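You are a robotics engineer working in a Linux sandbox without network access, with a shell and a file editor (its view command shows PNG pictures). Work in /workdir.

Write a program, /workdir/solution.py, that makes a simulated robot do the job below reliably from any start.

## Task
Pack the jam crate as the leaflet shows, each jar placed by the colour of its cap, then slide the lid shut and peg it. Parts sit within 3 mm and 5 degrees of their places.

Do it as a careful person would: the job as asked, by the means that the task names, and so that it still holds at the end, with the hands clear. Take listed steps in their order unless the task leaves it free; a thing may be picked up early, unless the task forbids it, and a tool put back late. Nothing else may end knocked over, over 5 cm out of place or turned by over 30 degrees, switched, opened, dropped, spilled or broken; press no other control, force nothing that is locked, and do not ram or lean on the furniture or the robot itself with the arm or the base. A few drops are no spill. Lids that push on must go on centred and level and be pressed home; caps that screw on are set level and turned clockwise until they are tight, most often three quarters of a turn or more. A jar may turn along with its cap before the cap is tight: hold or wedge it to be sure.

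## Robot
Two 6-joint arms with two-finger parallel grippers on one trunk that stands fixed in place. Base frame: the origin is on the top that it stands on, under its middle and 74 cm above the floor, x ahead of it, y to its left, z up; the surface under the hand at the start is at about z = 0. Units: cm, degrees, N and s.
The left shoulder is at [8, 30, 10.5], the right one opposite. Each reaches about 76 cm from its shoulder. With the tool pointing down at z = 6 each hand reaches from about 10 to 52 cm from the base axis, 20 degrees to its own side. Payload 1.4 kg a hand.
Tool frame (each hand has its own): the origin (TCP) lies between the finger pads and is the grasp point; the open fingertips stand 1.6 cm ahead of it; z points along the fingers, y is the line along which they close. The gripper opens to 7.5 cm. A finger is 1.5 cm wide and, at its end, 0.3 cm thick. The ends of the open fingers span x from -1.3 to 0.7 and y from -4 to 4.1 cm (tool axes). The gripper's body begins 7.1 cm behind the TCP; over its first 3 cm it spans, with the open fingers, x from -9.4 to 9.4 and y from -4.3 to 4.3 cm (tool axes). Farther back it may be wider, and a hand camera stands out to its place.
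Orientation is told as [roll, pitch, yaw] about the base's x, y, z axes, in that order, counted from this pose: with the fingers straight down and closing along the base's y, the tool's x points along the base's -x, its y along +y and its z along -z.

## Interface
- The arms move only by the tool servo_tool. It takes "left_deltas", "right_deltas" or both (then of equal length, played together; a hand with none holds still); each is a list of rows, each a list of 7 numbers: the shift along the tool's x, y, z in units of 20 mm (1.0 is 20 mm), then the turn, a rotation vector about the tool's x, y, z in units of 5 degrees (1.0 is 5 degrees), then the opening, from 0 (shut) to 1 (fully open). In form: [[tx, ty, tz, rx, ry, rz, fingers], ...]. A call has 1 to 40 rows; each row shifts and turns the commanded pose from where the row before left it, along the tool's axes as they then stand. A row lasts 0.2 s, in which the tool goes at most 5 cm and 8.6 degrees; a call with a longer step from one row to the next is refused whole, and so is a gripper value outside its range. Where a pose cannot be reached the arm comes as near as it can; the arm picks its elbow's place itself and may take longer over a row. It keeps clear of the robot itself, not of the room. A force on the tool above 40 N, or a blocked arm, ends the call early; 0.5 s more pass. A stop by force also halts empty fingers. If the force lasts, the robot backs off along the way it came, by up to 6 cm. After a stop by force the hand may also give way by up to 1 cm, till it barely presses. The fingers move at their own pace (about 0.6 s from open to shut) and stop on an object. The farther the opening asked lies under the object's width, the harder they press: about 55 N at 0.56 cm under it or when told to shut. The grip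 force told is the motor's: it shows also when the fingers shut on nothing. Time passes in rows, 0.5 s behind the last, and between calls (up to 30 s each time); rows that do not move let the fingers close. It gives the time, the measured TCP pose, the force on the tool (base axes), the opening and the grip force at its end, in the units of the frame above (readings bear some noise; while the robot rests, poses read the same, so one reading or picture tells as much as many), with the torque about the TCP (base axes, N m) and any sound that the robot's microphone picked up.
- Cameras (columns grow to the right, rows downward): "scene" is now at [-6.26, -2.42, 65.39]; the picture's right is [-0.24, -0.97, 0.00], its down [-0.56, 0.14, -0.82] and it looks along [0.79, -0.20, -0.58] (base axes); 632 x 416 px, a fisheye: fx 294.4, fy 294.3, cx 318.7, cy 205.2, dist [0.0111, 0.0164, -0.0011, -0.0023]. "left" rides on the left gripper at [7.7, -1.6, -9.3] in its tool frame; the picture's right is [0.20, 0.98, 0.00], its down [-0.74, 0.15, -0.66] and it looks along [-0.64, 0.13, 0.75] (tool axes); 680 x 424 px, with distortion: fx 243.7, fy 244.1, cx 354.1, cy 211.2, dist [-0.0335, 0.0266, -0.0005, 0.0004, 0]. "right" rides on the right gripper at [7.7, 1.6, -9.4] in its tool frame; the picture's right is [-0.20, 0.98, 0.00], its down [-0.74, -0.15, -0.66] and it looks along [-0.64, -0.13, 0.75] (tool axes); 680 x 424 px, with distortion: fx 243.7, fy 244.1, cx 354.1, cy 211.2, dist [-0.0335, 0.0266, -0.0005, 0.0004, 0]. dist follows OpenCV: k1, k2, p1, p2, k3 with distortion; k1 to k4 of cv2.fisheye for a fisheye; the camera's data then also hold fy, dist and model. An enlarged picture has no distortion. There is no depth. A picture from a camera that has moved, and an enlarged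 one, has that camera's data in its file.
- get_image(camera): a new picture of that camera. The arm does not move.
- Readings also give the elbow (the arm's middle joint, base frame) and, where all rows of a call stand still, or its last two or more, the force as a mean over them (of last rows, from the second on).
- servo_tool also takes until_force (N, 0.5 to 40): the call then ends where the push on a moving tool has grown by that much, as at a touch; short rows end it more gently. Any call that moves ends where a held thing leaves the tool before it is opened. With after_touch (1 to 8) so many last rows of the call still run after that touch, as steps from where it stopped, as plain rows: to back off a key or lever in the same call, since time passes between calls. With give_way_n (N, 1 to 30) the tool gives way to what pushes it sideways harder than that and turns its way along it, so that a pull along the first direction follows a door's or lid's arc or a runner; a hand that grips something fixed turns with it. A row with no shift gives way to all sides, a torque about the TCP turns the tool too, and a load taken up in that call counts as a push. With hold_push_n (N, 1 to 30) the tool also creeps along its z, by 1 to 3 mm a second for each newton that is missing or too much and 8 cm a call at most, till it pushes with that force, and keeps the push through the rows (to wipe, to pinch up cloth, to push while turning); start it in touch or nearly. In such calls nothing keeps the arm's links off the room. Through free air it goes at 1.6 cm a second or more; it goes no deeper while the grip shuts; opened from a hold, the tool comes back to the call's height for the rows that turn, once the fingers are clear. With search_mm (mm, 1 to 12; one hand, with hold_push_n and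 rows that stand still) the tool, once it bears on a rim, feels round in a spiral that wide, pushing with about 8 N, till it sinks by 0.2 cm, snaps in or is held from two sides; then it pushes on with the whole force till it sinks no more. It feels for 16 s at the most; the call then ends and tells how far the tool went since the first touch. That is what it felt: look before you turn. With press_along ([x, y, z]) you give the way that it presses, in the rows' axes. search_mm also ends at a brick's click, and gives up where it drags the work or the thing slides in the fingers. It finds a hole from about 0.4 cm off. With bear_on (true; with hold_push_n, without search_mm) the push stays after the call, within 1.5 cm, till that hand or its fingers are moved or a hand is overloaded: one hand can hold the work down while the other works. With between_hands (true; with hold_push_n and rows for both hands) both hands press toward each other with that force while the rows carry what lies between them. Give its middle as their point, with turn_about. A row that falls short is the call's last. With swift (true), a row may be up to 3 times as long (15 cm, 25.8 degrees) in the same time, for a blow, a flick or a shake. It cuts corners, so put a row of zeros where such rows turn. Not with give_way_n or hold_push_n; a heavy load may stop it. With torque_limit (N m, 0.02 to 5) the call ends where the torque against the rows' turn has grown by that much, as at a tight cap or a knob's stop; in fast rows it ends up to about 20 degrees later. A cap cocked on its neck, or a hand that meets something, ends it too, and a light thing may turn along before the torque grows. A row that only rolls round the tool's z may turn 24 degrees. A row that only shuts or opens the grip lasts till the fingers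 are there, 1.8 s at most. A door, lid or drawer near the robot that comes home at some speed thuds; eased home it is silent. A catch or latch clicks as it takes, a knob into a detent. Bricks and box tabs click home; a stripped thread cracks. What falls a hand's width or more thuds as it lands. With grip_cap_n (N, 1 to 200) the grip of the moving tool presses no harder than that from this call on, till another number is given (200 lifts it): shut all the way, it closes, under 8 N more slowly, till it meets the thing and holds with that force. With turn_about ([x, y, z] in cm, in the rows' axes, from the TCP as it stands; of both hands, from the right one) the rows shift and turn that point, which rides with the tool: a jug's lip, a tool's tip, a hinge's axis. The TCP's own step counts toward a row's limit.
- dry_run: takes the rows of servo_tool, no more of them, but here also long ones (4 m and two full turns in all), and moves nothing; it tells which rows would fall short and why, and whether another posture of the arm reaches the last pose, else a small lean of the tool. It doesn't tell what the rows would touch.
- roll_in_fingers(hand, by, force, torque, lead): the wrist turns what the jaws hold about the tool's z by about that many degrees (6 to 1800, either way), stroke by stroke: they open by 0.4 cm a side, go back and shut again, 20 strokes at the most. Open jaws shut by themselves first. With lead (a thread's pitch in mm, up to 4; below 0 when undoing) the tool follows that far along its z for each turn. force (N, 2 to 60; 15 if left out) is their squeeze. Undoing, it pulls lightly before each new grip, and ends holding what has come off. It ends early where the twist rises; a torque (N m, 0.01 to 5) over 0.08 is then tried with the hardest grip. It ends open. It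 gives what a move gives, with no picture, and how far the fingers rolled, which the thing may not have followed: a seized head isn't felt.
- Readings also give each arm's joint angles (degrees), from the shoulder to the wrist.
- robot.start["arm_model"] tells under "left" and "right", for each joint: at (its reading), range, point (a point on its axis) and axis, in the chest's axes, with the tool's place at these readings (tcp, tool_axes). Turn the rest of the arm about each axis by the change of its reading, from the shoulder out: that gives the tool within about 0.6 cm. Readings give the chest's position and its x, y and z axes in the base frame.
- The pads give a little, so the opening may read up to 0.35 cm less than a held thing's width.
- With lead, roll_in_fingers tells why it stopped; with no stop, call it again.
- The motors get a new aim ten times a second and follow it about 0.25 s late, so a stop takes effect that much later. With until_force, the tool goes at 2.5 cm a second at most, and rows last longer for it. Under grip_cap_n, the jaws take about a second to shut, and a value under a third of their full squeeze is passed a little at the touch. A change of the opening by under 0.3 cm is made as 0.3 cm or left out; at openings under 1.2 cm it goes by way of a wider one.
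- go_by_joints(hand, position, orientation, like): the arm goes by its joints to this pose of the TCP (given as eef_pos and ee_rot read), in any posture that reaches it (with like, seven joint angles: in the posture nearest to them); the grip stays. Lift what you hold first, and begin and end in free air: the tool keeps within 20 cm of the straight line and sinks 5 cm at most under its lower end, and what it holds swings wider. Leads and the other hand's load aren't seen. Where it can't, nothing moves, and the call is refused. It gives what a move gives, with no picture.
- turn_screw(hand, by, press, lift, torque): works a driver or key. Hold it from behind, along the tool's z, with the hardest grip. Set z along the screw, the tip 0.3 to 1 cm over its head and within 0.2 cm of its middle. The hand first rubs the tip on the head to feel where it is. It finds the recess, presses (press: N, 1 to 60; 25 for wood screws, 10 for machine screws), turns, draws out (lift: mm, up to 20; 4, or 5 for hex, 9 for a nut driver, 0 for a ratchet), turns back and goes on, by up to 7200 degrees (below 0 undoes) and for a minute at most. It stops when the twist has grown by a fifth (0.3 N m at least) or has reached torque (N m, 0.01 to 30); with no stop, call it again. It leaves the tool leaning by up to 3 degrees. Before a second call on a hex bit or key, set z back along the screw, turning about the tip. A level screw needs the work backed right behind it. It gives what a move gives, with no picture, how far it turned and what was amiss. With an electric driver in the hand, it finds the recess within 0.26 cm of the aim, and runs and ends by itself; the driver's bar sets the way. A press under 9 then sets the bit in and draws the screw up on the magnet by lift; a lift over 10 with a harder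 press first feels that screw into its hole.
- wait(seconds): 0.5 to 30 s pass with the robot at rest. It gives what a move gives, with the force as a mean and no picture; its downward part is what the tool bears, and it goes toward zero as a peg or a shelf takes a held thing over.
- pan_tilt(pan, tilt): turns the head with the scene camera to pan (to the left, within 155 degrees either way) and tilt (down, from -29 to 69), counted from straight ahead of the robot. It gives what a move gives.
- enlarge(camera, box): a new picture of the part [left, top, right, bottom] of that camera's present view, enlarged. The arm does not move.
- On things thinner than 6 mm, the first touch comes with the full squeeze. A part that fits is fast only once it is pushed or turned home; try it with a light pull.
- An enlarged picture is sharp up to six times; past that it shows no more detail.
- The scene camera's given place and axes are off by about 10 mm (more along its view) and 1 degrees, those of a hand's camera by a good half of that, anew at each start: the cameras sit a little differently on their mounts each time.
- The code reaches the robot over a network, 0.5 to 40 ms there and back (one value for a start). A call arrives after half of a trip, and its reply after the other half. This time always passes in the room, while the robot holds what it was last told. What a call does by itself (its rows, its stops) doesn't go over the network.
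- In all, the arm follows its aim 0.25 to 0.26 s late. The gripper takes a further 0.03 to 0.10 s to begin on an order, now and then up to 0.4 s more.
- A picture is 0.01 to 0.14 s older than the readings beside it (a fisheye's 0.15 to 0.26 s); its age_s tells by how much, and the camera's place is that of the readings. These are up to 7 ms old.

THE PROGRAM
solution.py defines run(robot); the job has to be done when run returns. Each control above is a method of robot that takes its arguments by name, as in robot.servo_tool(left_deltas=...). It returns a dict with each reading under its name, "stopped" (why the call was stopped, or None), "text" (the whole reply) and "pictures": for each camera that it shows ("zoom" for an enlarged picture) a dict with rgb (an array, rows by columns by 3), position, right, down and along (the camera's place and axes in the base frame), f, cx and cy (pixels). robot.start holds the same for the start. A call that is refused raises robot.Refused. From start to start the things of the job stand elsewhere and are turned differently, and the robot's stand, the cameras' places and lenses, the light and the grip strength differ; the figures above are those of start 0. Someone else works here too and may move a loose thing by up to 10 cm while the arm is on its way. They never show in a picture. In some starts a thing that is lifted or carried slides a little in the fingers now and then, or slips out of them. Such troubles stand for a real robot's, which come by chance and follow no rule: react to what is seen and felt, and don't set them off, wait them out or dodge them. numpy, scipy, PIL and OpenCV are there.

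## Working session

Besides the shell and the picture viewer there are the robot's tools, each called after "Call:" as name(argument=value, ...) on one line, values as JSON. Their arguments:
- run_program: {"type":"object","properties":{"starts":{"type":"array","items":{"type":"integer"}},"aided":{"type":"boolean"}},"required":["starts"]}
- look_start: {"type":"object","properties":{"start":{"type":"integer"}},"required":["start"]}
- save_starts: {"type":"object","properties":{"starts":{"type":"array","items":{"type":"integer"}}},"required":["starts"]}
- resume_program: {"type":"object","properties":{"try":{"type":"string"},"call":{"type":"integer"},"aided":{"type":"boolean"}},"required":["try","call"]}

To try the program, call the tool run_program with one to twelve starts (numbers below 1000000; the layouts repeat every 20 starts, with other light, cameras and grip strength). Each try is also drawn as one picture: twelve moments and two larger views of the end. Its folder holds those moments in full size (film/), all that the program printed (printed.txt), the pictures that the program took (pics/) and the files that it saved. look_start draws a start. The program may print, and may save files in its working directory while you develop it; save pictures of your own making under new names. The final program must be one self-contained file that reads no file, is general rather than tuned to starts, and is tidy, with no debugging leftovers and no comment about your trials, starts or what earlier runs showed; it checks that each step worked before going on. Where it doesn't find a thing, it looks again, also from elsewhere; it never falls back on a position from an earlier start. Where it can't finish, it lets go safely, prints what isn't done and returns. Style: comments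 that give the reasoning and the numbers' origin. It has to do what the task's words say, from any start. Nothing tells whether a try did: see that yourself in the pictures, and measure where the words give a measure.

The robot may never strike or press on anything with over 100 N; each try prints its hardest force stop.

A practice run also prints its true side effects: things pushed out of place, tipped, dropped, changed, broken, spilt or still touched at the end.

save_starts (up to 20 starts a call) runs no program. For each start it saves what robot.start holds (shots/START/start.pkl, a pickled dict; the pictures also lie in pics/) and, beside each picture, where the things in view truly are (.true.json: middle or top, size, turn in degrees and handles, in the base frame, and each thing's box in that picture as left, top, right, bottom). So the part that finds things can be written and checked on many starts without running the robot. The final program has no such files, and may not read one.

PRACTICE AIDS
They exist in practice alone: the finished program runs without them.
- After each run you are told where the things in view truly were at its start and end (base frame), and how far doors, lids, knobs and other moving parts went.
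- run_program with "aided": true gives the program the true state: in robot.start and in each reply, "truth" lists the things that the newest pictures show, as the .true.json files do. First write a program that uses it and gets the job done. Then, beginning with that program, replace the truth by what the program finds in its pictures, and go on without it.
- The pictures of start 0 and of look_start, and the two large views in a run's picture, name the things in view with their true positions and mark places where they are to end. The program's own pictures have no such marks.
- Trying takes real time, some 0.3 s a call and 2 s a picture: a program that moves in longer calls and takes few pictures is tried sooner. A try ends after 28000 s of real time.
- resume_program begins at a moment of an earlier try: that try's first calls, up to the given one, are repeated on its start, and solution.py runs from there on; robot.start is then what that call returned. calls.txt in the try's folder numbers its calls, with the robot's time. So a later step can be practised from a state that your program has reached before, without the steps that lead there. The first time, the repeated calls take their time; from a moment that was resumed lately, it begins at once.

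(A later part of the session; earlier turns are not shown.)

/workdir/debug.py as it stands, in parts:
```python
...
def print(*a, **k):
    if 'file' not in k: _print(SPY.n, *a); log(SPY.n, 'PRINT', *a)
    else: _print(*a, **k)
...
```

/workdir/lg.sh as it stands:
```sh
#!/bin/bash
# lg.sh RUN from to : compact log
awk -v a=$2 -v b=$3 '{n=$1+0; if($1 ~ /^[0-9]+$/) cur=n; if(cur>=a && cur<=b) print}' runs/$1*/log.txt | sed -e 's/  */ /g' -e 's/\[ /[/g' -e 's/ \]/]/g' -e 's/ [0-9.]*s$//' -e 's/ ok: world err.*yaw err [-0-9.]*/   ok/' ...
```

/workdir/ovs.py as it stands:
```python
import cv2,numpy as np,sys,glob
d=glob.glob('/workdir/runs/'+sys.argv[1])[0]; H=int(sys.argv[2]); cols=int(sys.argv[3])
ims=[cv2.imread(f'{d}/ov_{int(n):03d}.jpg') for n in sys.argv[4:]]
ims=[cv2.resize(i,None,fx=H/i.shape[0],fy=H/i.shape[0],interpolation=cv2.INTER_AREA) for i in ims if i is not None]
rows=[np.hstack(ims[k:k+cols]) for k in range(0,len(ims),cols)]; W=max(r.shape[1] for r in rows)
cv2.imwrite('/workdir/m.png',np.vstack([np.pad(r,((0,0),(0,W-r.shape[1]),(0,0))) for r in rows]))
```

```bash
cd /workdir && cat jst.py; python3 jst.py 019; ./lg.sh 019_start33 395 460 | grep -v 'fit crate' | head -90
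```

```text
import re,sys,glob,numpy as np
np.set_printoptions(precision=2,suppress=True,linewidth=200)
vec=lambda s:np.array([float(x) for x in s.split()])
for d in sorted(sum([glob.glob(f'runs/{r}*') for r in sys.argv[1:]],[])):
    L=open(d+'/log.txt').read().split('\n'); cur=None
    for i,l in enumerate(L):
        m=re.search(r'> insert_jar (\w+)',l)
        if m: cur=m[1]; errs=[]; lu=None
        if not cur: continue
        m=re.search(r'in crate \[(.*?)\] true \[(.*?)\]',l)
        if m and f'fit {cur}' in L[i-1]: errs.append(vec(m[1])-vec(m[2]))
        m=re.search(r'line_up None offset \[(.*?)\]',l)
        if m: lu=vec(m[1])
        m=re.search(r'seat None offset \[(.*?)\]',l)
        if m: se=vec(m[1])
        if 'PROBE' in l:
            m=re.search(cur[:3]+r' \[(.*?)\]',l)
            print(d[-7:],cur[:3],'err hi',np.mean(errs[:3],0),'low',errs[3],'after',errs[-1],'| lineup',lu[:3],'seat',se[:3],'true',vec(m[1])); cur=None
start20 red err hi [-0.08  0.06  0.01] low [ 0.03  0.05 -0.05] after [ 0.03  0.05 -0.05] | lineup [-0.01  0.    0.64] seat [-0.   -0.05  0.03] true [ 0.   -0.05]
start20 pur err hi [ 0.04  0.11 -0.06] low [ 0.03 -0.01 -0.05] after [ 0.03 -0.01 -0.05] | lineup [-0.03 -0.    0.75] seat [-0.    0.02 -0.02] true [-0.2   0.05]
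start20 yel err hi [-0.01  0.08 -0.06] low [ 0.02  0.01 -0.05] after [ 0.02  0.01 -0.05] | lineup [-0.18 -0.06  0.52] seat [0.05 0.05 0.03] true [0.   0.05]
start20 gre err hi [ 0.04  0.04 -0.01] low [-0.02 -0.04 -0.05] after [-0.02 -0.04 -0.05] | lineup [-0.09  0.03  0.68] seat [-0.01 -0.04  0.05] true [0.   0.05]
start20 blu err hi [ 0.   -0.05  0.01] low [ 0.04 -0.03 -0.04] after [ 0.04 -0.03 -0.04] | lineup [ 0.16 -0.04  0.91] seat [ 0.04 -0.04  0.07] true [-0.2   0.15]
start20 ora err hi [-0.01 -0.08 -0.03] low [-0.04 -0.06 -0.04] after [-0.04 -0.06 -0.04] | lineup [-0.01 -0.06  0.71] seat [0.07 0.02 0.06] true [0.1  0.15]
start23 red err hi [-0.11  0.05  0.01] low [-0.01  0.04 -0.05] after [-0.01  0.04 -0.05] | lineup [0.11 0.08 0.73] seat [0.06 0.01 0.04] true [-0.01  0.04]
start23 pur err hi [ 0.01 -0.03 -0.04] low [ 0.07  0.   -0.05] after [ 0.07  0.   -0.05] | lineup [0.02 0.01 0.77] seat [ 0.05 -0.06  0.25] true [-0.3  -0.05]
start23 yel err hi [ 0.03 -0.01 -0.04] low [ 0.08 -0.01 -0.05] after [ 0.08 -0.01 -0.05] | lineup [ 0.03 -0.04  0.62] seat [ 0.19 -0.03  0.07] true [-0.01  0.05]
start23 gre err hi [-0.03  0.04 -0.05] low [ 0.04  0.03 -0.05] after [ 0.04  0.03 -0.05] | lineup [ 0.01 -0.09  0.69] seat [0.12 0.02 0.03] true [0.   0.04]
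start23 blu err hi [ 0.06 -0.12  0.01] low [ 0.05 -0.04 -0.03] after [ 0.05 -0.04 -0.03] | lineup [0.01 0.05 0.79] seat [ 0.03 -0.06  0.07] true [-0.3   0.15]
start23 ora err hi [ 0.04 -0.06 -0.02] low [ 0.04 -0.09 -0.04] after [ 0.04 -0.09 -0.04] | lineup [-0.08  0.01  0.64] seat [-0.04  0.18  0.05] true [-0.    0.25]
start24 red err hi [-0.09  0.07 -0.09] low [-0.07 -0.09 -0.05] after [-0.07 -0.09 -0.05] | lineup [ 0.   -0.04  0.66] seat [-0.01 -0.02  0.  ] true [0.   0.05]
start24 pur err hi [ 0.   -0.11 -0.01] low [ 0.07 -0.02 -0.05] after [ 0.07 -0.02 -0.05] | lineup [ 0.   -0.07  0.85] seat [-0.11 -0.34  0.08] true [-0.3  -0.15]
start24 yel err hi [ 0.1  -0.11  0.03] low [ 0.02 -0.05 -0.05] after [ 0.02 -0.05 -0.05] | lineup [ 0.01 -0.03  0.75] seat [0.1  0.01 0.08] true [0.1  0.05]
start24 gre err hi [ 0.07  0.04 -0.07] low [ 0.06  0.   -0.05] after [ 0.06  0.   -0.05] | lineup [ 0.07 -0.06  0.73] seat [ 0.06 -0.03 -0.02] true [ 0.   -0.05]
start24 blu err hi [ 0.01 -0.07 -0.02] low [-0.01 -0.11 -0.03] after [-0.01 -0.11 -0.03] | lineup [ 0.08 -0.03  0.88] seat [-0.03 -0.06  0.07] true [-0.2   0.25]
start24 ora err hi [ 0.02 -0.08 -0.01] low [ 0.02 -0.1  -0.04] after [ 0.02 -0.1  -0.04] | lineup [ 0.   -0.06  0.72] seat [ 0.05 -0.11  0.08] true [0.   0.15]
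start31 red err hi [-0.15  0.06 -0.03] low [-0.06  0.04 -0.05] after [-0.06  0.04 -0.05] | lineup [-0.   -0.01  0.77] seat [-0.1   0.03  0.04] true [ 0.05 -0.06]
start31 pur err hi [-0.01  0.1  -0.03] low [ 0.03  0.03 -0.05] after [ 0.03  0.03 -0.05] | lineup [ 0.09 -0.01  0.98] seat [-0.06  0.04  0.29] true [-0.15  0.05]
start31 yel err hi [-0.02  0.02 -0.07] low [ 0.02 -0.02 -0.06] after [ 0.02 -0.02 -0.06] | lineup [ 0.02 -0.06  0.71] seat [ 0.06 -0.2   0.02] true [-0.05 -0.05]
start31 gre err hi [0.   0.01 0.02] low [ 0.   -0.02 -0.05] after [ 0.   -0.02 -0.05] | lineup [0.05 0.07 0.76] seat [0.02 0.09 0.09] true [0.05 0.14]
start31 blu err hi [-0.04  0.    0.03] low [ 0.05 -0.03 -0.05] after [ 0.05 -0.03 -0.05] | lineup [ 0.02 -0.05  0.67] seat [-0.05 -0.15  0.03] true [-0.25 -0.05]
start31 ora err hi [ 0.08 -0.09 -0.07] low [ 0.07 -0.04 -0.05] after [ 0.07 -0.04 -0.05] | lineup [ 0.   -0.06  0.72] seat [ 0.01 -0.07  0.08] true [-0.05  0.05]
start32 red err hi [-0.08  0.16 -0.02] low [ 0.    0.11 -0.05] after [ 0.    0.11 -0.05] | lineup [ 0.06 -0.05  0.69] seat [ 0.11 -0.11  0.04] true [ 0.1  -0.14]
start32 pur err hi [-0.01  0.07 -0.02] low [ 0.07  0.04 -0.05] after [ 0.07  0.04 -0.05] | lineup [ 0.01 -0.    0.7 ] seat [-0.1  -0.13 -0.05] true [-0.29 -0.05]
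start32 yel err hi [-0.03  0.09 -0.05] low [ 0.03 -0.03 -0.05] after [ 0.03 -0.03 -0.05] | lineup [ 0.01 -0.    0.76] seat [ 0.02 -0.06  0.07] true [-0.09  0.06]
start32 gre err hi [-0.04  0.03 -0.05] low [-0.02  0.06 -0.05] after [-0.02  0.06 -0.05] | lineup [-0.02  0.01  0.68] seat [0.04 0.08 0.06] true [ 0.09 -0.04]
start32 blu err hi [0.02 0.   0.01] low [-0.01  0.   -0.04] after [-0.01  0.   -0.04] | lineup [0.09 0.02 0.88] seat [-0.13 -0.09  0.  ] true [-0.3   0.05]
start32 ora err hi [-0.03  0.04 -0.03] low [-0.07  0.04 -0.05] after [-0.07  0.04 -0.05] | lineup [ 0.1  -0.06  0.86] seat [ 0.09 -0.08  0.04] true [ 0.19 -0.06]
start33 red err hi [-0.07  0.07 -0.  ] low [-0.05  0.06 -0.05] after [-0.05  0.06 -0.05] | lineup [-0.01 -0.    0.73] seat [ 0.09 -0.01  0.01] true [ 0.2  -0.05]
start33 pur err hi [-0.04  0.09 -0.09] low [ 0.03 -0.05 -0.05] after [ 0.03 -0.05 -0.05] | lineup [0.06 0.03 0.99] seat [-0.09 -0.06  0.  ] true [-0.2   0.05]
start33 yel err hi [ 0.02 -0.   -0.03] low [-0.02 -0.01 -0.05] after [-0.02 -0.01 -0.05] | lineup [ 0.05 -0.02  0.84] seat [ 0.17 -0.16  0.05] true [ 0.1  -0.05]
start33 gre err hi [-0.03  0.04  0.01] low [-0.06 -0.01 -0.05] after [-0.06 -0.01 -0.05] | lineup [-0.08 -0.04  0.67] seat [0.03 0.05 0.04] true [0.1  0.05]
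start33 blu err hi [-0.01  0.01 -0.03] low [-0.05  0.   -0.04] after [-0.05  0.   -0.04] | lineup [ 0.06 -0.01  0.67] seat [ 0.03 -0.17  0.02] true [0.   0.05]
start33 ora err hi [ 0.03  0.01 -0.01] low [-0.03  0.01 -0.04] after [-0.03  0.01 -0.04] | lineup [0.01 0.   0.73] seat [-0.02 -0.07  0.03] true [0.   0.05]
start34 red err hi [-0.07 -0.06 -0.1 ] low [-0.01 -0.05 -0.05] after [-0.01 -0.05 -0.05] | lineup [ 0.01 -0.09  0.72] seat [ 0.05 -0.07  0.  ] true [0.05 0.06]
start34 pur err hi [-0.03  0.02 -0.09] low [ 0.    0.13 -0.05] after [ 0.    0.13 -0.05] | lineup [-0.   -0.02  0.78] seat [-0.01 -0.11  0.04] true [-0.25 -0.15]
start34 yel err hi [-0.07  0.11 -0.08] low [-0.06  0.06 -0.05] after [-0.06  0.06 -0.05] | lineup [0.04 0.05 0.78] seat [ 0.05 -0.07 -0.01] true [ 0.05 -0.05]
start34 gre err hi [-0.03  0.01 -0.05] low [ 0.06  0.02 -0.05] after [ 0.06  0.02 -0.05] | lineup [0.01 0.07 0.69] seat [0.01 0.09 0.03] true [0.05 0.06]
start34 blu err hi [-0.    0.05  0.  ] low [ 0.09  0.09 -0.04] after [ 0.09  0.09 -0.04] | lineup [ 0.09 -0.04  0.76] seat [-0.01 -0.06  0.03] true [-0.25 -0.05]
start34 ora err hi [ 0.11  0.02 -0.03] low [ 0.11  0.03 -0.04] after [ 0.11  0.03 -0.04] | lineup [-0.03  0.03  0.7 ] seat [-0.12  0.04  0.08] true [-0.15  0.05]
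start35 red err hi [-0.11  0.04  0.03] low [ 0.01 -0.01 -0.05] after [ 0.01 -0.01 -0.05] | lineup [ 0.13 -0.02  0.7 ] seat [0.01 0.07 0.03] true [0.   0.06]
start35 pur err hi [-0.06 -0.01 -0.03] low [ 0.   -0.04 -0.04] after [ 0.   -0.04 -0.04] | lineup [0.06 0.06 0.78] seat [-0.02  0.    0.09] true [-0.19  0.05]
start35 yel err hi [-0.05  0.01 -0.02] low [-0.07  0.02 -0.05] after [-0.07  0.02 -0.05] | lineup [0.   0.   0.61] seat [ 0.03 -0.14  0.07] true [ 0.   -0.05]
start35 gre err hi [-0.01 -0.01 -0.06] low [-0.03  0.   -0.06] after [-0.03  0.   -0.06] | lineup [-0.01 -0.02  0.69] seat [-0.05 -0.02  0.04] true [-0.01 -0.04]
start35 blu err hi [-0.03 -0.07 -0.05] low [ 0.02  0.02 -0.04] after [ 0.02  0.02 -0.04] | lineup [0.   0.1  0.71] seat [-0.   -0.12  0.04] true [-0.2   0.04]
start35 ora err hi [ 0.04 -0.03 -0.06] low [ 0.07 -0.08 -0.03] after [ 0.07 -0.08 -0.03] | lineup [ 0.09 -0.03  0.76] seat [-0.    0.01  0.08] true [-0.1   0.25]
start36 red err hi [-0.05 -0.11  0.  ] low [-0.03 -0.04 -0.04] after [-0.03 -0.04 -0.04] | lineup [ 0.08 -0.02  0.72] seat [ 0.04  0.   -0.  ] true [ 0.05 -0.04]
start36 pur err hi [-0.05  0.13 -0.01] low [ 0.08 -0.06 -0.05] after [ 0.08 -0.06 -0.05] | lineup [0.05 0.05 0.96] seat [-0.15 -0.17  0.08] true [-0.3  -0.05]
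start36 yel err hi [ 0.03  0.02 -0.06] low [ 0.11  0.02 -0.04] after [ 0.11  0.02 -0.04] | lineup [-0.09 -0.02  0.69] seat [0.08 0.04 0.04] true [0.   0.05]
start36 gre err hi [-0.    0.09 -0.02] low [-0.04  0.09 -0.05] after [-0.04  0.09 -0.05] | lineup [0.01 0.08 0.71] seat [-0.03  0.15  0.04] true [ 0.   -0.05]
 395 fit lid share 0.90 n 280 odd 0.4 shift [-0.01 0. 0. 0.12 0.23 0.04]
 395 fit lid share 0.90 n 280 odd 0.1 shift [-0.01 0. 0. 0.14 0.24 0.04] LOOSE
   ok in crate [18.37 -0.02 9.] true [18.5 0.1 9.] yaw -90.0 tilt 0
 396 fit lid share 1.00 n 197 odd 2.9 shift [0.08 0. 0.16 -0.09 -0.17 -0.03]
   ok in crate [18.46 -0. 9.02] true [18.5 0.1 9.] yaw -90.0 tilt 0
 397 go right [25.25 -12.47 10.42] miss [-0.01 -0.11 -0.04] [-0.13 0.16 -0.28] F [-3. -3. -1.1] gap 1.52
 398 fit lid share 0.91 n 273 odd 0.4 shift [-0.02 -0. -0.02 0.1 -0.01 0.05]
   ok in crate [14.35 -0. 8.92] true [14.4 0.1 9.] yaw -90.0 tilt 0
 399 fit lid share 1.00 n 174 odd 2.7 shift [0.02 -0.03 0.18 -0.04 -0.09 -0.08]
   ok in crate [14.38 0.06 8.95] true [14.4 0.1 9.] yaw -90.0 tilt 0
 400 go right [25.16 -6.48 10.42] miss [-0. -0.1 -0.05] [-0.18 0.3 -0.18] F [-3.7 -4.1 -1.2] gap 1.52
 401 fit lid share 0.95 n 250 odd 0.4 shift [-0.02 -0. -0.02 -0.04 0.15 0.08]
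   ok in crate [8.35 -0.01 8.91] true [8.4 0.1 9.] yaw -90.0 tilt 0
 402 fit lid share 1.00 n 123 odd 1.3 shift [0.01 -0.04 0.13 -0. -0.06 -0.02]
   ok in crate [8.4 0.06 8.95] true [8.4 0.1 9.] yaw -90.0 tilt 0
 403 go right [25.07 0.02 10.43] miss [-0.04 0.05 -0.06] [-0.1 0.2 -0.18] F [-2.7 -5. -2.7] gap 1.52
 404 fit lid share 0.92 n 202 odd 0.3 shift [-0.02 -0.01 0.01 0.02 0.27 0.04]
   ok in crate [1.69 -0.05 8.92] true [1.7 0. 9.] yaw -90.0 tilt 0
 405 fit lid share 1.00 n 107 odd 1.7 shift [0.03 -0.02 0.09 -0.23 0.01 -0.01]
   ok in crate [1.74 0.04 8.95] true [1.7 0. 9.] yaw -90.0 tilt 0
 406 go right [25.04 1.43 10.42] miss [0.03 -0.32 0.03] [-0.45 0.1 -0.24] F [-1.5 -6.1 -3.1] gap 1.52
 407 fit lid share 0.93 n 179 odd 1.5 shift [-0.04 0. -0.06 0.11 0.25 0.09]
   ok in crate [0.68 0.03 8.96] true [0.7 0. 9.] yaw -90.0 tilt 0
 408 fit lid share 1.00 n 99 odd 0.8 shift [0.01 -0.06 0.06 -0.03 0.04 0.07]
   ok in crate [0.68 0.04 8.94] true [0.7 0. 9.] yaw -90.0 tilt 0
 408 t=541 > let_go lid 4.0
 410 go right [25.14 1.22 12.94] miss [0.17 -0. -0.13] [-0.04 0.09 -0.17] F [-6.2 -7.5 -4.3] gap 4.03
 411 go right [25.31 1.22 16.] miss [0.11 0.1 -0.12] [-0.03 -0.1 -0.02] F [-0.2 0.8 -0.6] gap 4.03
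 412 fit lid share 0.90 n 103 odd 1.4 shift [-0.02 0.07 0.05 -0.01 -0.17 -0.6]
   ok in crate [0.72 0.07 8.99] true [0.7 0. 9.] yaw -90.0 tilt 0
 412 t=546 > pick peg
 414 fit peg share 0.86 n 31 odd 1.1 shift [0.1 0.01 -0.05 -0.11 -0.07 -0.01]
   ok in crate [38.22 0.87 2.42] true [38.3 1. 2.3] yaw -96.0 tilt 0
 415 go right [26.21 -34.65 7.47] miss [-0.03 -0.11 0.06] [0.04 0.59 0.1] F [2.6 -1.5 3.] gap 4.03
 416 fit peg share 0.75 n 41 odd 0.3 shift [-0.01 0.02 -0.01 0.16 -0. 0.01]
   ok in crate [38.22 0.87 2.42] true [38.3 1. 2.3] yaw -96.0 tilt 0
 417 go right [26.21 -34.66 4.47] miss [-0.07 -0.06 -0.09] [0.07 0.41 0.12] F [0.8 -0.5 2.2] gap 4.03
 418 fit peg share 0.72 n 39 odd 1.1 shift [-0.03 0.03 -0.08 -0.11 -0. 0.]
   ok in crate [38.23 0.87 2.42] true [38.3 1. 2.3] yaw -96.0 tilt 0
 420 go right [26.13 -34.7 7.01] miss [-0.11 -0.02 -0.16] [0.08 0.18 -0.15] F [-0.4 -0.3 -2.7] gap 1.45
 421 go right [26.02 -34.72 14.18] miss [-0.11 0.04 -0.2] [0.04 0.41 0.2] F [-4.7 1.5 -4.2] gap 1.45
 422 fit peg share 0.86 n 25 odd 2.1 shift [-0.08 0.04 -0.02 0.35 -0.33 0.01]
 422 fit peg share 0.94 n 26 odd 1.4 shift [-0.16 0.06 -0.2 0.11 -2.74 -0.] LOOSE
422 MOVED peg [-0.16 0.06 -0.2 0.11 -2.74 -0.]
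   ok in crate [38.04 0.69 11.85] true [38.3 0.8 11.8] yaw -96.0 tilt 1
 422 t=559 > bring peg
 424 fit peg share 0.88 n 25 odd 5.8 shift [-0.38 0.07 -0.23 -0.11 0.79 0.02]
 424 fit peg share 0.88 n 24 odd 2.7 shift [-0.47 0.06 -0.26 -0.27 1.8 0.02] LOOSE
   ok in crate [9.77 0.17 12.08] true [10.2 0.2 12.2] yaw -70.0 tilt 3
 425 t=564 > insert_peg peg
 425 t=564 > line_up peg 0.06
 426 go right [25.09 -6.69 12.96] miss [-0.11 -0.04 -0.01] [0.07 -0.17 -0.1] F [1.7 1. 3.2] gap 1.45
 427 fit peg share 0.94 n 25 odd 0.5 shift [-0.07 0.02 -0.09 -0.04 -0.41 0.02]
   ok in crate [9.79 -0.09 10.72] true [10.2 -0.1 10.9] yaw -70.0 tilt 2
 429 go right [25.08 -6.75 13.01] miss [-0.03 0.09 -0.07] [-0.02 0.13 0.18] F [3. 3. 2.3] gap 1.45
 430 go right [25.08 -6.75 13.01] miss [-0. 0.09 -0.01] [0.08 0.04 0.16] F [3. 2.8 1.4] gap 1.45
 431 go right [25.08 -6.75 13.01] miss [0.01 0.07 -0.01] [-0.01 0.04 0.05] F [-1.2 -0.1 -0.7] gap 1.45
 432 go right [25.08 -6.75 13.01] miss [-0. 0.05 -0.01] [-0.01 0.04 0.05] F [1.5 1.4 0.4] gap 1.45
 line_up None offset [-0.05 -0.01 2.54 -0.04 -0.01 0.05] height 2.54
 432 t=570 > sink peg 2.1 
 433 go right [25.08 -6.75 11.96] miss [-0.08 -0.02 0.27] [-0.12 0.22 0.02] F [3. 2.9 5.3] gap 1.45
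 sink True offset [0.03 -0.09 1.77 -0.22 -0.12 0.02] height 1.77
 433 t=572 > seat peg
 434 go right [25.08 -6.75 10.31] miss [-0.2 0.02 1.86] [0.95 -0.78 0.13] F [2.2 0.5 14.9] gap 1.45
 435 go right [25.08 -6.75 9.46] miss [-0.14 0.2 2.66] [2.2 -1.47 0.04] F [-1.9 -0.3 19.] gap 1.45
435 PRINT Trouble: the peg does not go down
 435 t=575 > recover
 436 go right [24.93 -6.55 14.39] miss [-0.07 -0.22 -0.04] [0.06 0.27 -0.08] F [1.8 2.6 0.8] gap 1.45
 437 fit peg share 0.93 n 23 odd 4.6 shift [0.09 -0.02 0.07 -0.15 -1.14 -0.01]
   ok in crate [9.72 -0.16 12.15] true [10.1 -0.4 12.3] yaw -71.0 tilt 1
 437 t=576 > survey
 445 t=586 > bring peg
 447 fit peg share 0.93 n 25 odd 1.8 shift [0.02 -0.01 0.01 -0.14 -0.94 0.02]
   ok in crate [9.8 0.03 12.3] true [10.4 0. 12.5] yaw -71.0 tilt 1
 448 t=592 > insert_peg peg
 448 t=592 > line_up peg 0.06
 449 go right [25.05 -6.85 13.] miss [0. 0.04 0.12] [0.11 -0.15 0.26] F [3. 2. 2.] gap 1.45
 450 fit peg share 1.00 n 25 odd 0.6 shift [-0.05 0.03 -0.04 -0. -0.32 0.02]
   ok in crate [9.72 0.01 10.88] true [10.3 -0.1 11.1] yaw -71.0 tilt 1
 452 go right [25.04 -6.88 13.01] miss [-0. -0.01 0.1] [-0.05 -0.03 0.03] F [2.4 2.3 2.4] gap 1.45
 453 go right [25.04 -6.88 13.01] miss [0.01 0.03 -0.01] [0.05 -0.12 0.1] F [3.3 4.6 4.1] gap 1.45
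 line_up None offset [-0.04 0.02 2.54 0.12 0.05 0.1] height 2.54
 453 t=597 > sink peg 2.1 
 454 go right [25.04 -6.88 11.96] miss [0.02 0.06 0.21] [0.06 -0.12 0.11] F [2.1 2.8 6.2] gap 1.45
 sink True offset [-0.06 0.03 1.71 0.12 0.06 0.11] height 1.71
 454 t=598 > seat peg
 455 go right [25.04 -6.88 10.31] miss [-0.06 0.01 1.84] [1.14 -1.2 0.05] F [-2.3 -0.7 11.3] gap 1.45
 456 go right [25.05 -6.88 9.46] miss [-0.05 0.23 2.63] [2.58 -1.68 0.01] F [-1.4 -1.1 17.8] gap 1.45
456 PRINT Trouble: the peg does not go down
 456 t=601 > recoverTraceback (most recent call last):
  File "/workdir/jst.py", line 18, in <module>
    print(d[-7:],cur[:3],'err hi',np.mean(errs[:3],0),'low',errs[3],'after',errs[-1],'| lineup',lu[:3],'seat',se[:3],'true',vec(m[1])); cur=None
                                                            ~~~~^^^
IndexError: list index out of range
```

```bash
cd /workdir && ./lg.sh 019_start39 285 335 | sed -n '/insert_jar blue/,/PROBE/p' | tail -32;  ./lg.sh 019_start37 290 345 | sed -n '/insert_jar blue/,/PROBE/p' | tail -22; grep -h PROBE runs/019_start3[79]/log.txt | sed -e 's/  */ /g' -e 's/\[ /[/g' -e 's/ \]/]/g' | cut -c1-200
```

```text
 line_up None offset [-0.31 0.28 8.74 -0.02 0.34 -0.04] height 8.76
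 299 t=399 > sink blue jar 8.370000000000001 
 300 go left [19.61 -3.66 15.91] miss [0.14 0.02 -0.03] [-0.03 -0.18 0.13] F [1.4 -5.7 0.9] gap 4.86
 sink True offset [-0.28 0.41 7.74 0.18 -0.02 0.13] height 7.75
 300 t=401 > line_up blue jar 0.15
 301 go left [19.36 -3.9 13.79] miss [0.18 0.05 0.] [-0.21 -0.19 0.16] F [2.6 -4.4 0.1] gap 4.86
 302 fit blue jar share 0.95 n 130 odd 1.0 shift [-0.07 -0. 0.02 0.01 0.3 -0.02]
   ok in crate [6.05 -2.87 9.6] true [6.05 -2.69 9.6] yaw -58.0 tilt 0
 302 fit crate share 0.96 n 405 odd 0.5 shift [0.06 -0.07 0. 0.04 -0.02 -0.11]
 303 fit crate share 1.00 n 324 odd 0.5 shift [-0.04 0.04 -0. 0.02 -0.02 0.12]
 304 go left [19.31 -3.92 13.79] miss [0.14 0.03 -0.02] [0.01 -0.18 0.07] F [-1.1 3.2 -4.1] gap 4.86
 line_up None offset [-0.04 0.16 5.63 0.18 0.02 0.07] height 5.64
 304 t=404 > sink blue jar 5.2 
 305 go left [19.32 -3.92 12.74] miss [0. -0.04 0.1] [-0.08 0.02 -0.06] F [3.5 -6.9 0.2] gap 4.86
 sink True offset [0.05 0. 4.7 -0.02 -0.08 -0.06] height 4.70
 305 t=406 > line_up blue jar 0.1
 306 go left [19.32 -3.92 8.84] miss [0.07 0.07 0.] [-0.08 0.02 0.03] F [-1.7 5. -3.8] gap 4.86
 307 fit blue jar share 0.92 n 51 odd 1.4 shift [-0.07 0. 0. -0.02 0.44 0.]
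   ok in crate [6.03 -3. 4.64] true [6.15 -2.99 4.7] yaw -58.0 tilt 1
 307 fit crate share 0.97 n 456 odd 2.9 shift [-0.13 0.13 -0.01 0.04 0.21 0.34]
 308 fit crate share 0.99 n 249 odd 1.8 shift [0.04 -0.03 -0.06 -0.03 -0.03 -0.26]
 line_up None offset [0.03 -0.1 0.7 -0.54 -0.22 -0.22] height 0.73
 308 t=407 > seat blue jar 0.13
 309 go left [19.37 -3.87 8.] miss [0.06 -0.04 0.22] [-0.3 -0.07 0.04] F [1.2 -1. 0.4] gap 4.86
 seat None offset [0.04 0.1 0.05 0.08 -0.3 0.04] height 0.06
 310 t=410 > let_go blue jar 5.35
 312 go left [19.45 -3.52 10.73] miss [0.14 0.05 -0.06] [-0.07 -0.1 0.18] F [-0.3 0.2 -4.3] gap 5.36
 313 go left [19.59 -3.48 16.] miss [0.06 -0.01 0.2] [-0.26 -0.11 0.12] F [-1.5 5.4 -3.] gap 5.36
 314 fit crate share 0.93 n 462 odd 1.0 shift [-0.01 -0.01 -0.04 -0.14 0.11 0.08]
 314 fit blue jar share 0.86 n 88 odd 8.3 shift [0.22 0.21 0.15 -0.22 0.16 0.01]
   ok in crate [5.89 -2.79 3.97] true [5.95 -2.7 4.] yaw -58.0 tilt 0
315 PROBE jars crate [23.8, 2.4] -91.0 | red [-0.05 -0.16] | pur [-0.06 0.16] | yel [0.05 0.05] | gre [-0.05 0.04] | blu [-0.15 0.35] | fir [0.05 -0.05] yaw 1.0 | sec [0.
 314 go left [19.46 -4.37 8.82] miss [-0.01 0.14 0.02] [0.15 -0.01 0.03] F [-0.5 1.9 -2.4] gap 4.88
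 315 fit blue jar share 0.88 n 50 odd 0.8 shift [-0.07 -0.01 0.03 0.03 0.05 -0.02]
 315 fit blue jar share 0.93 n 49 odd 0.6 shift [-0.24 -0.01 0.09 0.11 0.97 -0.01] LOOSE
315 MOVED blue jar [-0.24 -0.01 0.09 0.11 0.97 -0.01]
   ok in crate [5.96 -3.22 4.73] true [5.85 -3. 4.7] yaw -56.0 tilt 1
 315 fit crate share 0.99 n 453 odd 0.7 shift [0. 0.01 -0.01 0.03 0.14 0.13]
 316 fit crate share 0.99 n 245 odd 0.6 shift [-0.04 0.05 -0.02 0.03 -0.03 -0.08]
 317 go left [19.58 -4.34 8.74] miss [-0.03 0.17 -0.15] [0.15 0.18 0.01] F [2.8 -6.6 0.3] gap 4.88
 318 go left [19.58 -4.34 8.74] miss [0.16 0.25 -0.15] [0.25 0.19 0.15] F [-1.8 2.8 -5.4] gap 4.88
 319 go left [19.58 -4.34 8.74] miss [0.05 0.19 -0.08] [0.25 0.19 0.05] F [0. 1.8 -4.8] gap 4.88
 320 go left [19.58 -4.34 8.74] miss [-0.02 0.14 -0.07] [0.24 0.18 0.04] F [-0.7 2.8 -4.1] gap 4.88
 line_up None offset [-0.17 -0.04 0.63 -0.18 0.24 0.04] height 0.64
 320 t=414 > seat blue jar 0.13
 321 go left [19.59 -4.34 7.89] miss [0.05 0.11 0.26] [0.07 0.19 -0.01] F [0.1 1.7 -0.2] gap 4.88
 seat None offset [-0.18 0.11 0.14 -0.19 0.07 0.09] height 0.14
 322 t=416 > let_go blue jar 5.35
 324 go left [19.75 -3.99 10.7] miss [0.11 0.02 0.02] [-0.08 0. 0.18] F [-0.8 1.7 -3.2] gap 5.38
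 325 go left [19.86 -3.97 16.] miss [-0.1 -0.08 -0.02] [-0.18 -0.2 -0.25] F [-1.2 7.7 -4.7] gap 5.38
 326 fit crate share 0.93 n 454 odd 0.3 shift [0.06 -0.04 0. -0.07 0.02 -0.08]
 326 fit blue jar share 0.77 n 86 odd 7.5 shift [0.15 0.15 0.17 0.01 0.08 0.]
   ok in crate [5.95 -2.84 3.97] true [5.95 -2.8 4.] yaw -56.0 tilt 0
327 PROBE jars crate [23.0, 1.7] -91.0 | red [-0.25 -0.06] | pur [-0.15 0.05] | yel [-0.05 0.05] | gre [-0.05 0.04] | blu [-0.15 0.25] | fir [-0.05 0.05] yaw 1.0 | sec [-
183 PROBE jars crate [23.0, 2.0] -91.0 | red [-0.15 -0.06] | fir [0.05 -0.05] yaw 0.0 | sec [0.05 -0.05] yaw 0.0
221 PROBE jars crate [23.0, 1.7] -91.0 | red [-0.15 -0.06] | pur [-0.25 0.05] | fir [0.05 -0.05] yaw 0.0 | sec [0.05 -0.05] yaw 1.0
257 PROBE jars crate [23.0, 1.7] -91.0 | red [-0.15 -0.06] | pur [-0.05 0.06] | yel [0.05 0.05] | fir [-0.05 -0.05] yaw 1.0 | sec [0.05 -0.05] yaw 1.0
290 PROBE jars crate [23.0, 1.7] -91.0 | red [-0.25 -0.06] | pur [-0.15 0.05] | yel [-0.05 0.05] | gre [-0.05 0.04] | fir [-0.05 -0.05] yaw 1.0 | sec [-0.05 -0.05] yaw 1.0
327 PROBE jars crate [23.0, 1.7] -91.0 | red [-0.25 -0.06] | pur [-0.15 0.05] | yel [-0.05 0.05] | gre [-0.05 0.04] | blu [-0.15 0.25] | fir [-0.05 0.05] yaw 1.0 | sec [-0.05 0.05] yaw 1.0
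367 PROBE jars crate [23.0, 1.7] -91.0 | red [-0.25 -0.06] | pur [-0.15 0.05] | yel [-0.05 0.05] | gre [-0.15 0.04] | blu [-0.15 0.35] | ora [-0.15 -0.05] | fir [-0.05 0.05] yaw -2.0 | sec [-0.05 0.05
171 PROBE jars crate [23.8, 2.5] -91.0 | red [0.05 -0.16] | fir [-0.05 -0.05] yaw 1.0 | sec [0.05 -0.05] yaw 0.0
207 PROBE jars crate [23.8, 2.4] -91.0 | red [0.05 -0.16] | pur [-0.26 0.15] | fir [0.05 -0.05] yaw 0.0 | sec [0.05 -0.05] yaw 1.0
246 PROBE jars crate [23.8, 2.4] -91.0 | red [-0.05 -0.16] | pur [0.04 0.16] | yel [0.05 0.05] | fir [0.05 -0.05] yaw 1.0 | sec [0.05 -0.05] yaw 2.0
282 PROBE jars crate [23.8, 2.4] -91.0 | red [-0.05 -0.06] | pur [-0.06 0.16] | yel [0.05 0.05] | gre [-0.05 0.04] | fir [-0.05 0.05] yaw 0.0 | sec [0.05 -0.05] yaw 2.0
315 PROBE jars crate [23.8, 2.4] -91.0 | red [-0.05 -0.16] | pur [-0.06 0.16] | yel [0.05 0.05] | gre [-0.05 0.04] | blu [-0.15 0.35] | fir [0.05 -0.05] yaw 1.0 | sec [0.05 0.05] yaw 1.0
351 PROBE jars crate [23.8, 2.4] -91.0 | red [-0.05 -0.16] | pur [-0.06 0.16] | yel [0.05 0.05] | gre [-0.05 0.04] | blu [-0.05 0.36] | ora [-0.05 0.05] | fir [-0.05 -0.05] yaw 0.0 | sec [0.05 0.05] y
```

```bash
cd /workdir && python3 ovs.py 019_start33 480 2 418 422 424 427 && python3 - <<'E'
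import cv2,numpy as np
ims=[cv2.imread(f'/workdir/runs/019_start33/ov_{n}.jpg')[250:560,330:700] for n in (418,422,424,427,447,450)]
ims=[cv2.resize(i,None,fx=1.7,fy=1.7,interpolation=cv2.INTER_CUBIC) for i in ims]
cv2.imwrite('/workdir/m.png',np.vstack([np.hstack(ims[:3]),np.hstack(ims[3:])]))
E
```

```text
(no output)
```

View /workdir/m.png

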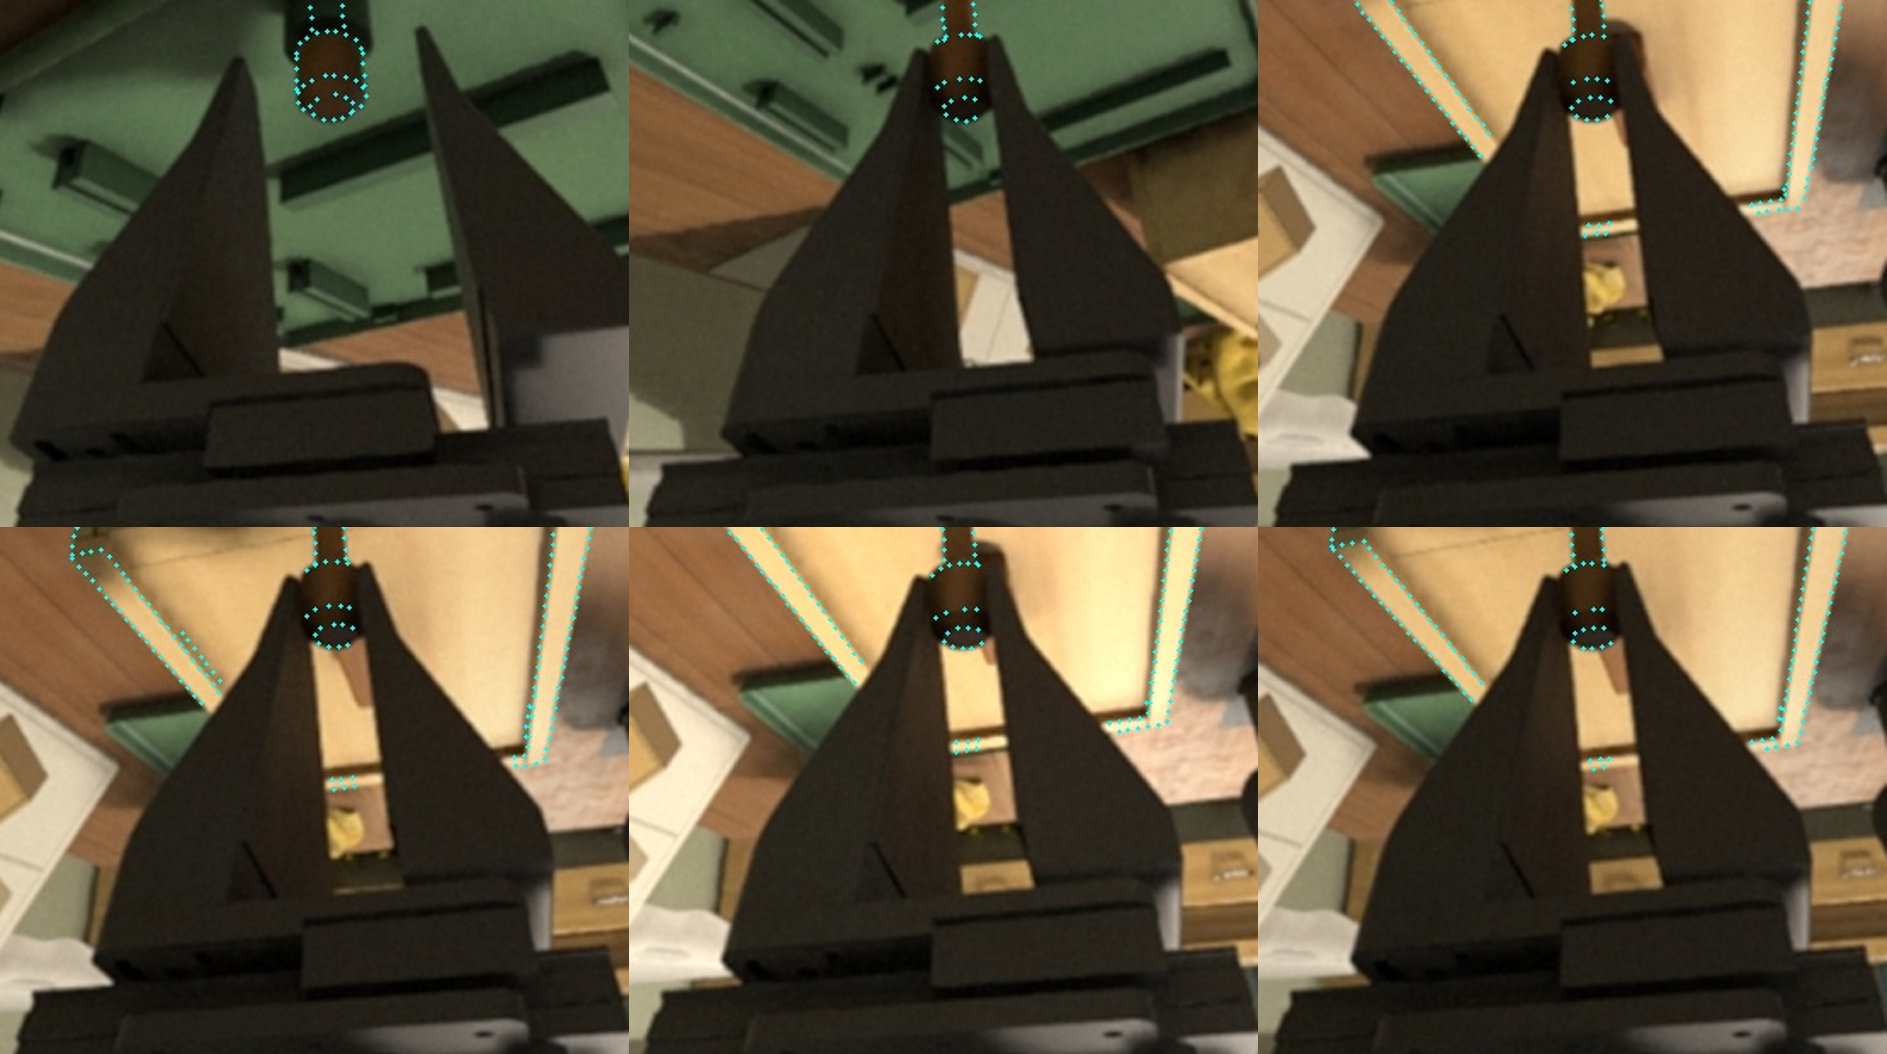

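```bash
cd /workdir && python3 - <<'E'
import cv2,numpy as np
ims=[cv2.imread(f'/workdir/runs/019_start33/ov_{n}.jpg')[170:350,440:600] for n in (416,418,422,424,427,447,450,458)]
ims=[cv2.resize(i,None,fx=2.6,fy=2.6,interpolation=cv2.INTER_CUBIC) for i in ims]
cv2.imwrite('/workdir/m.png',np.vstack([np.hstack(ims[:4]),np.hstack(ims[4:])]))
E
for d in runs/019*; do echo $d $(awk '/> pick peg/{p=1} p&&/fit peg/{l=$0; getline; if($0~/MOVED/)getline; if($0~/in crate/){sub(/.*in crate/,"");print}}' $d/log.txt | python3 -c "
import sys,re,numpy as np
for l in sys.stdin:
    v=[np.array(x.split(),float) for x in re.findall(r'\[(.*?)\]',l)]; print((v[0]-v[1]).round(2).tolist(),end=' ')
") $(grep -c 'sink False' $d/log.txt); done
```

```text
runs/019_start20 [0.08, -0.16, 0.05] [0.08, -0.16, 0.05] [0.07, -0.16, 0.06] [-0.03, -0.19, 0.09] [0.05, -0.03, 0.15] [0.12, 0.03, 0.14] [-0.05, 0.02, -0.07] [0.02, 0.04, -0.03] 0
runs/019_start23 [0.17, -0.26, 0.09] [0.16, -0.27, 0.09] [0.15, -0.27, 0.1] [0.07, -0.09, 0.15] [-0.04, 0.02, 0.05] [0.03, 0.07, 0.13] [-0.1, -0.01, -0.07] [0.02, 0.0, -0.01] 0
runs/019_start24 [0.09, -0.29, 0.14] [0.09, -0.29, 0.14] [0.09, -0.29, 0.14] [0.11, -0.31, 0.13] [-0.19, -0.08, -0.09] [-0.11, -0.06, -0.07] [0.01, -0.03, -0.01] 0
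runs/019_start31 [-0.02, -0.09, 0.07] [-0.03, -0.1, 0.08] [-0.03, -0.1, 0.08] [-0.1, -0.21, 0.15] [-0.09, -0.06, 0.13] [-0.06, 0.04, 0.17] [-0.12, 0.03, -0.07] [-0.01, 0.04, -0.02] 0
runs/019_start32 [-0.09, -0.23, 0.09] [-0.08, -0.23, 0.09] [-0.09, -0.23, 0.09] [-0.16, -0.22, 0.16] [-0.16, -0.13, 0.09] [-0.02, -0.01, 0.07] [-0.15, 0.03, -0.06] [-0.01, 0.03, 0.01] 0
runs/019_start33 [-0.08, -0.13, 0.12] [-0.08, -0.13, 0.12] [-0.07, -0.13, 0.12] [-0.41, 0.01, -0.18] [-0.38, 0.24, -0.15] [-0.6, 0.03, -0.2] [-0.58, 0.11, -0.22] [-0.7, 0.02, -0.18] [-0.63, 0.08, -0.09] 0
runs/019_start34 [-0.05, 0.32, 0.12] [-0.05, 0.32, 0.12] [-0.05, 0.32, 0.12] [-0.06, 0.34, 0.17] [-0.15, 0.1, 0.14] [-0.09, 0.09, 0.11] [-0.11, 0.19, -0.07] [-0.01, 0.19, -0.03] 0
runs/019_start35 [-0.1, -0.04, 0.13] [-0.09, -0.03, 0.13] [-0.09, -0.03, 0.13] [-0.16, 0.05, 0.25] [-0.15, 0.02, 0.12] [-0.09, 0.02, 0.17] [-0.14, 0.05, -0.06] [-0.01, 0.06, 0.0] 0
runs/019_start36 [-0.06, 0.17, 0.12] [-0.07, 0.17, 0.13] [-0.07, 0.17, 0.13] [-0.23, 0.19, 0.17] [-0.17, 0.03, 0.11] [-0.11, 0.14, 0.09] [-0.1, 0.15, -0.07] [0.02, 0.17, -0.01] 0
runs/019_start37 [-0.01, -0.25, 0.07] [-0.01, -0.25, 0.07] [-0.01, -0.25, 0.07] [-0.07, -0.31, 0.12] [-0.1, -0.15, 0.08] [0.0, -0.03, 0.13] [-0.02, -0.05, -0.07] [0.08, -0.03, -0.02] 0
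runs/019_start38 [0.0, 0.07, 0.09] [0.0, 0.07, 0.09] [0.0, 0.08, 0.08] [-0.07, 0.17, 0.17] [-0.03, 0.05, 0.1] [-0.04, 0.07, 0.19] [-0.11, 0.04, -0.06] [0.01, 0.03, 0.0] 0
runs/019_start39 [0.06, -0.22, 0.08] [0.05, -0.22, 0.09] [0.05, -0.22, 0.09] [-0.05, -0.13, 0.15] [-0.11, -0.09, 0.1] [-0.01, 0.01, 0.17] [-0.07, -0.07, -0.07] [0.05, -0.04, 0.0] 0
```

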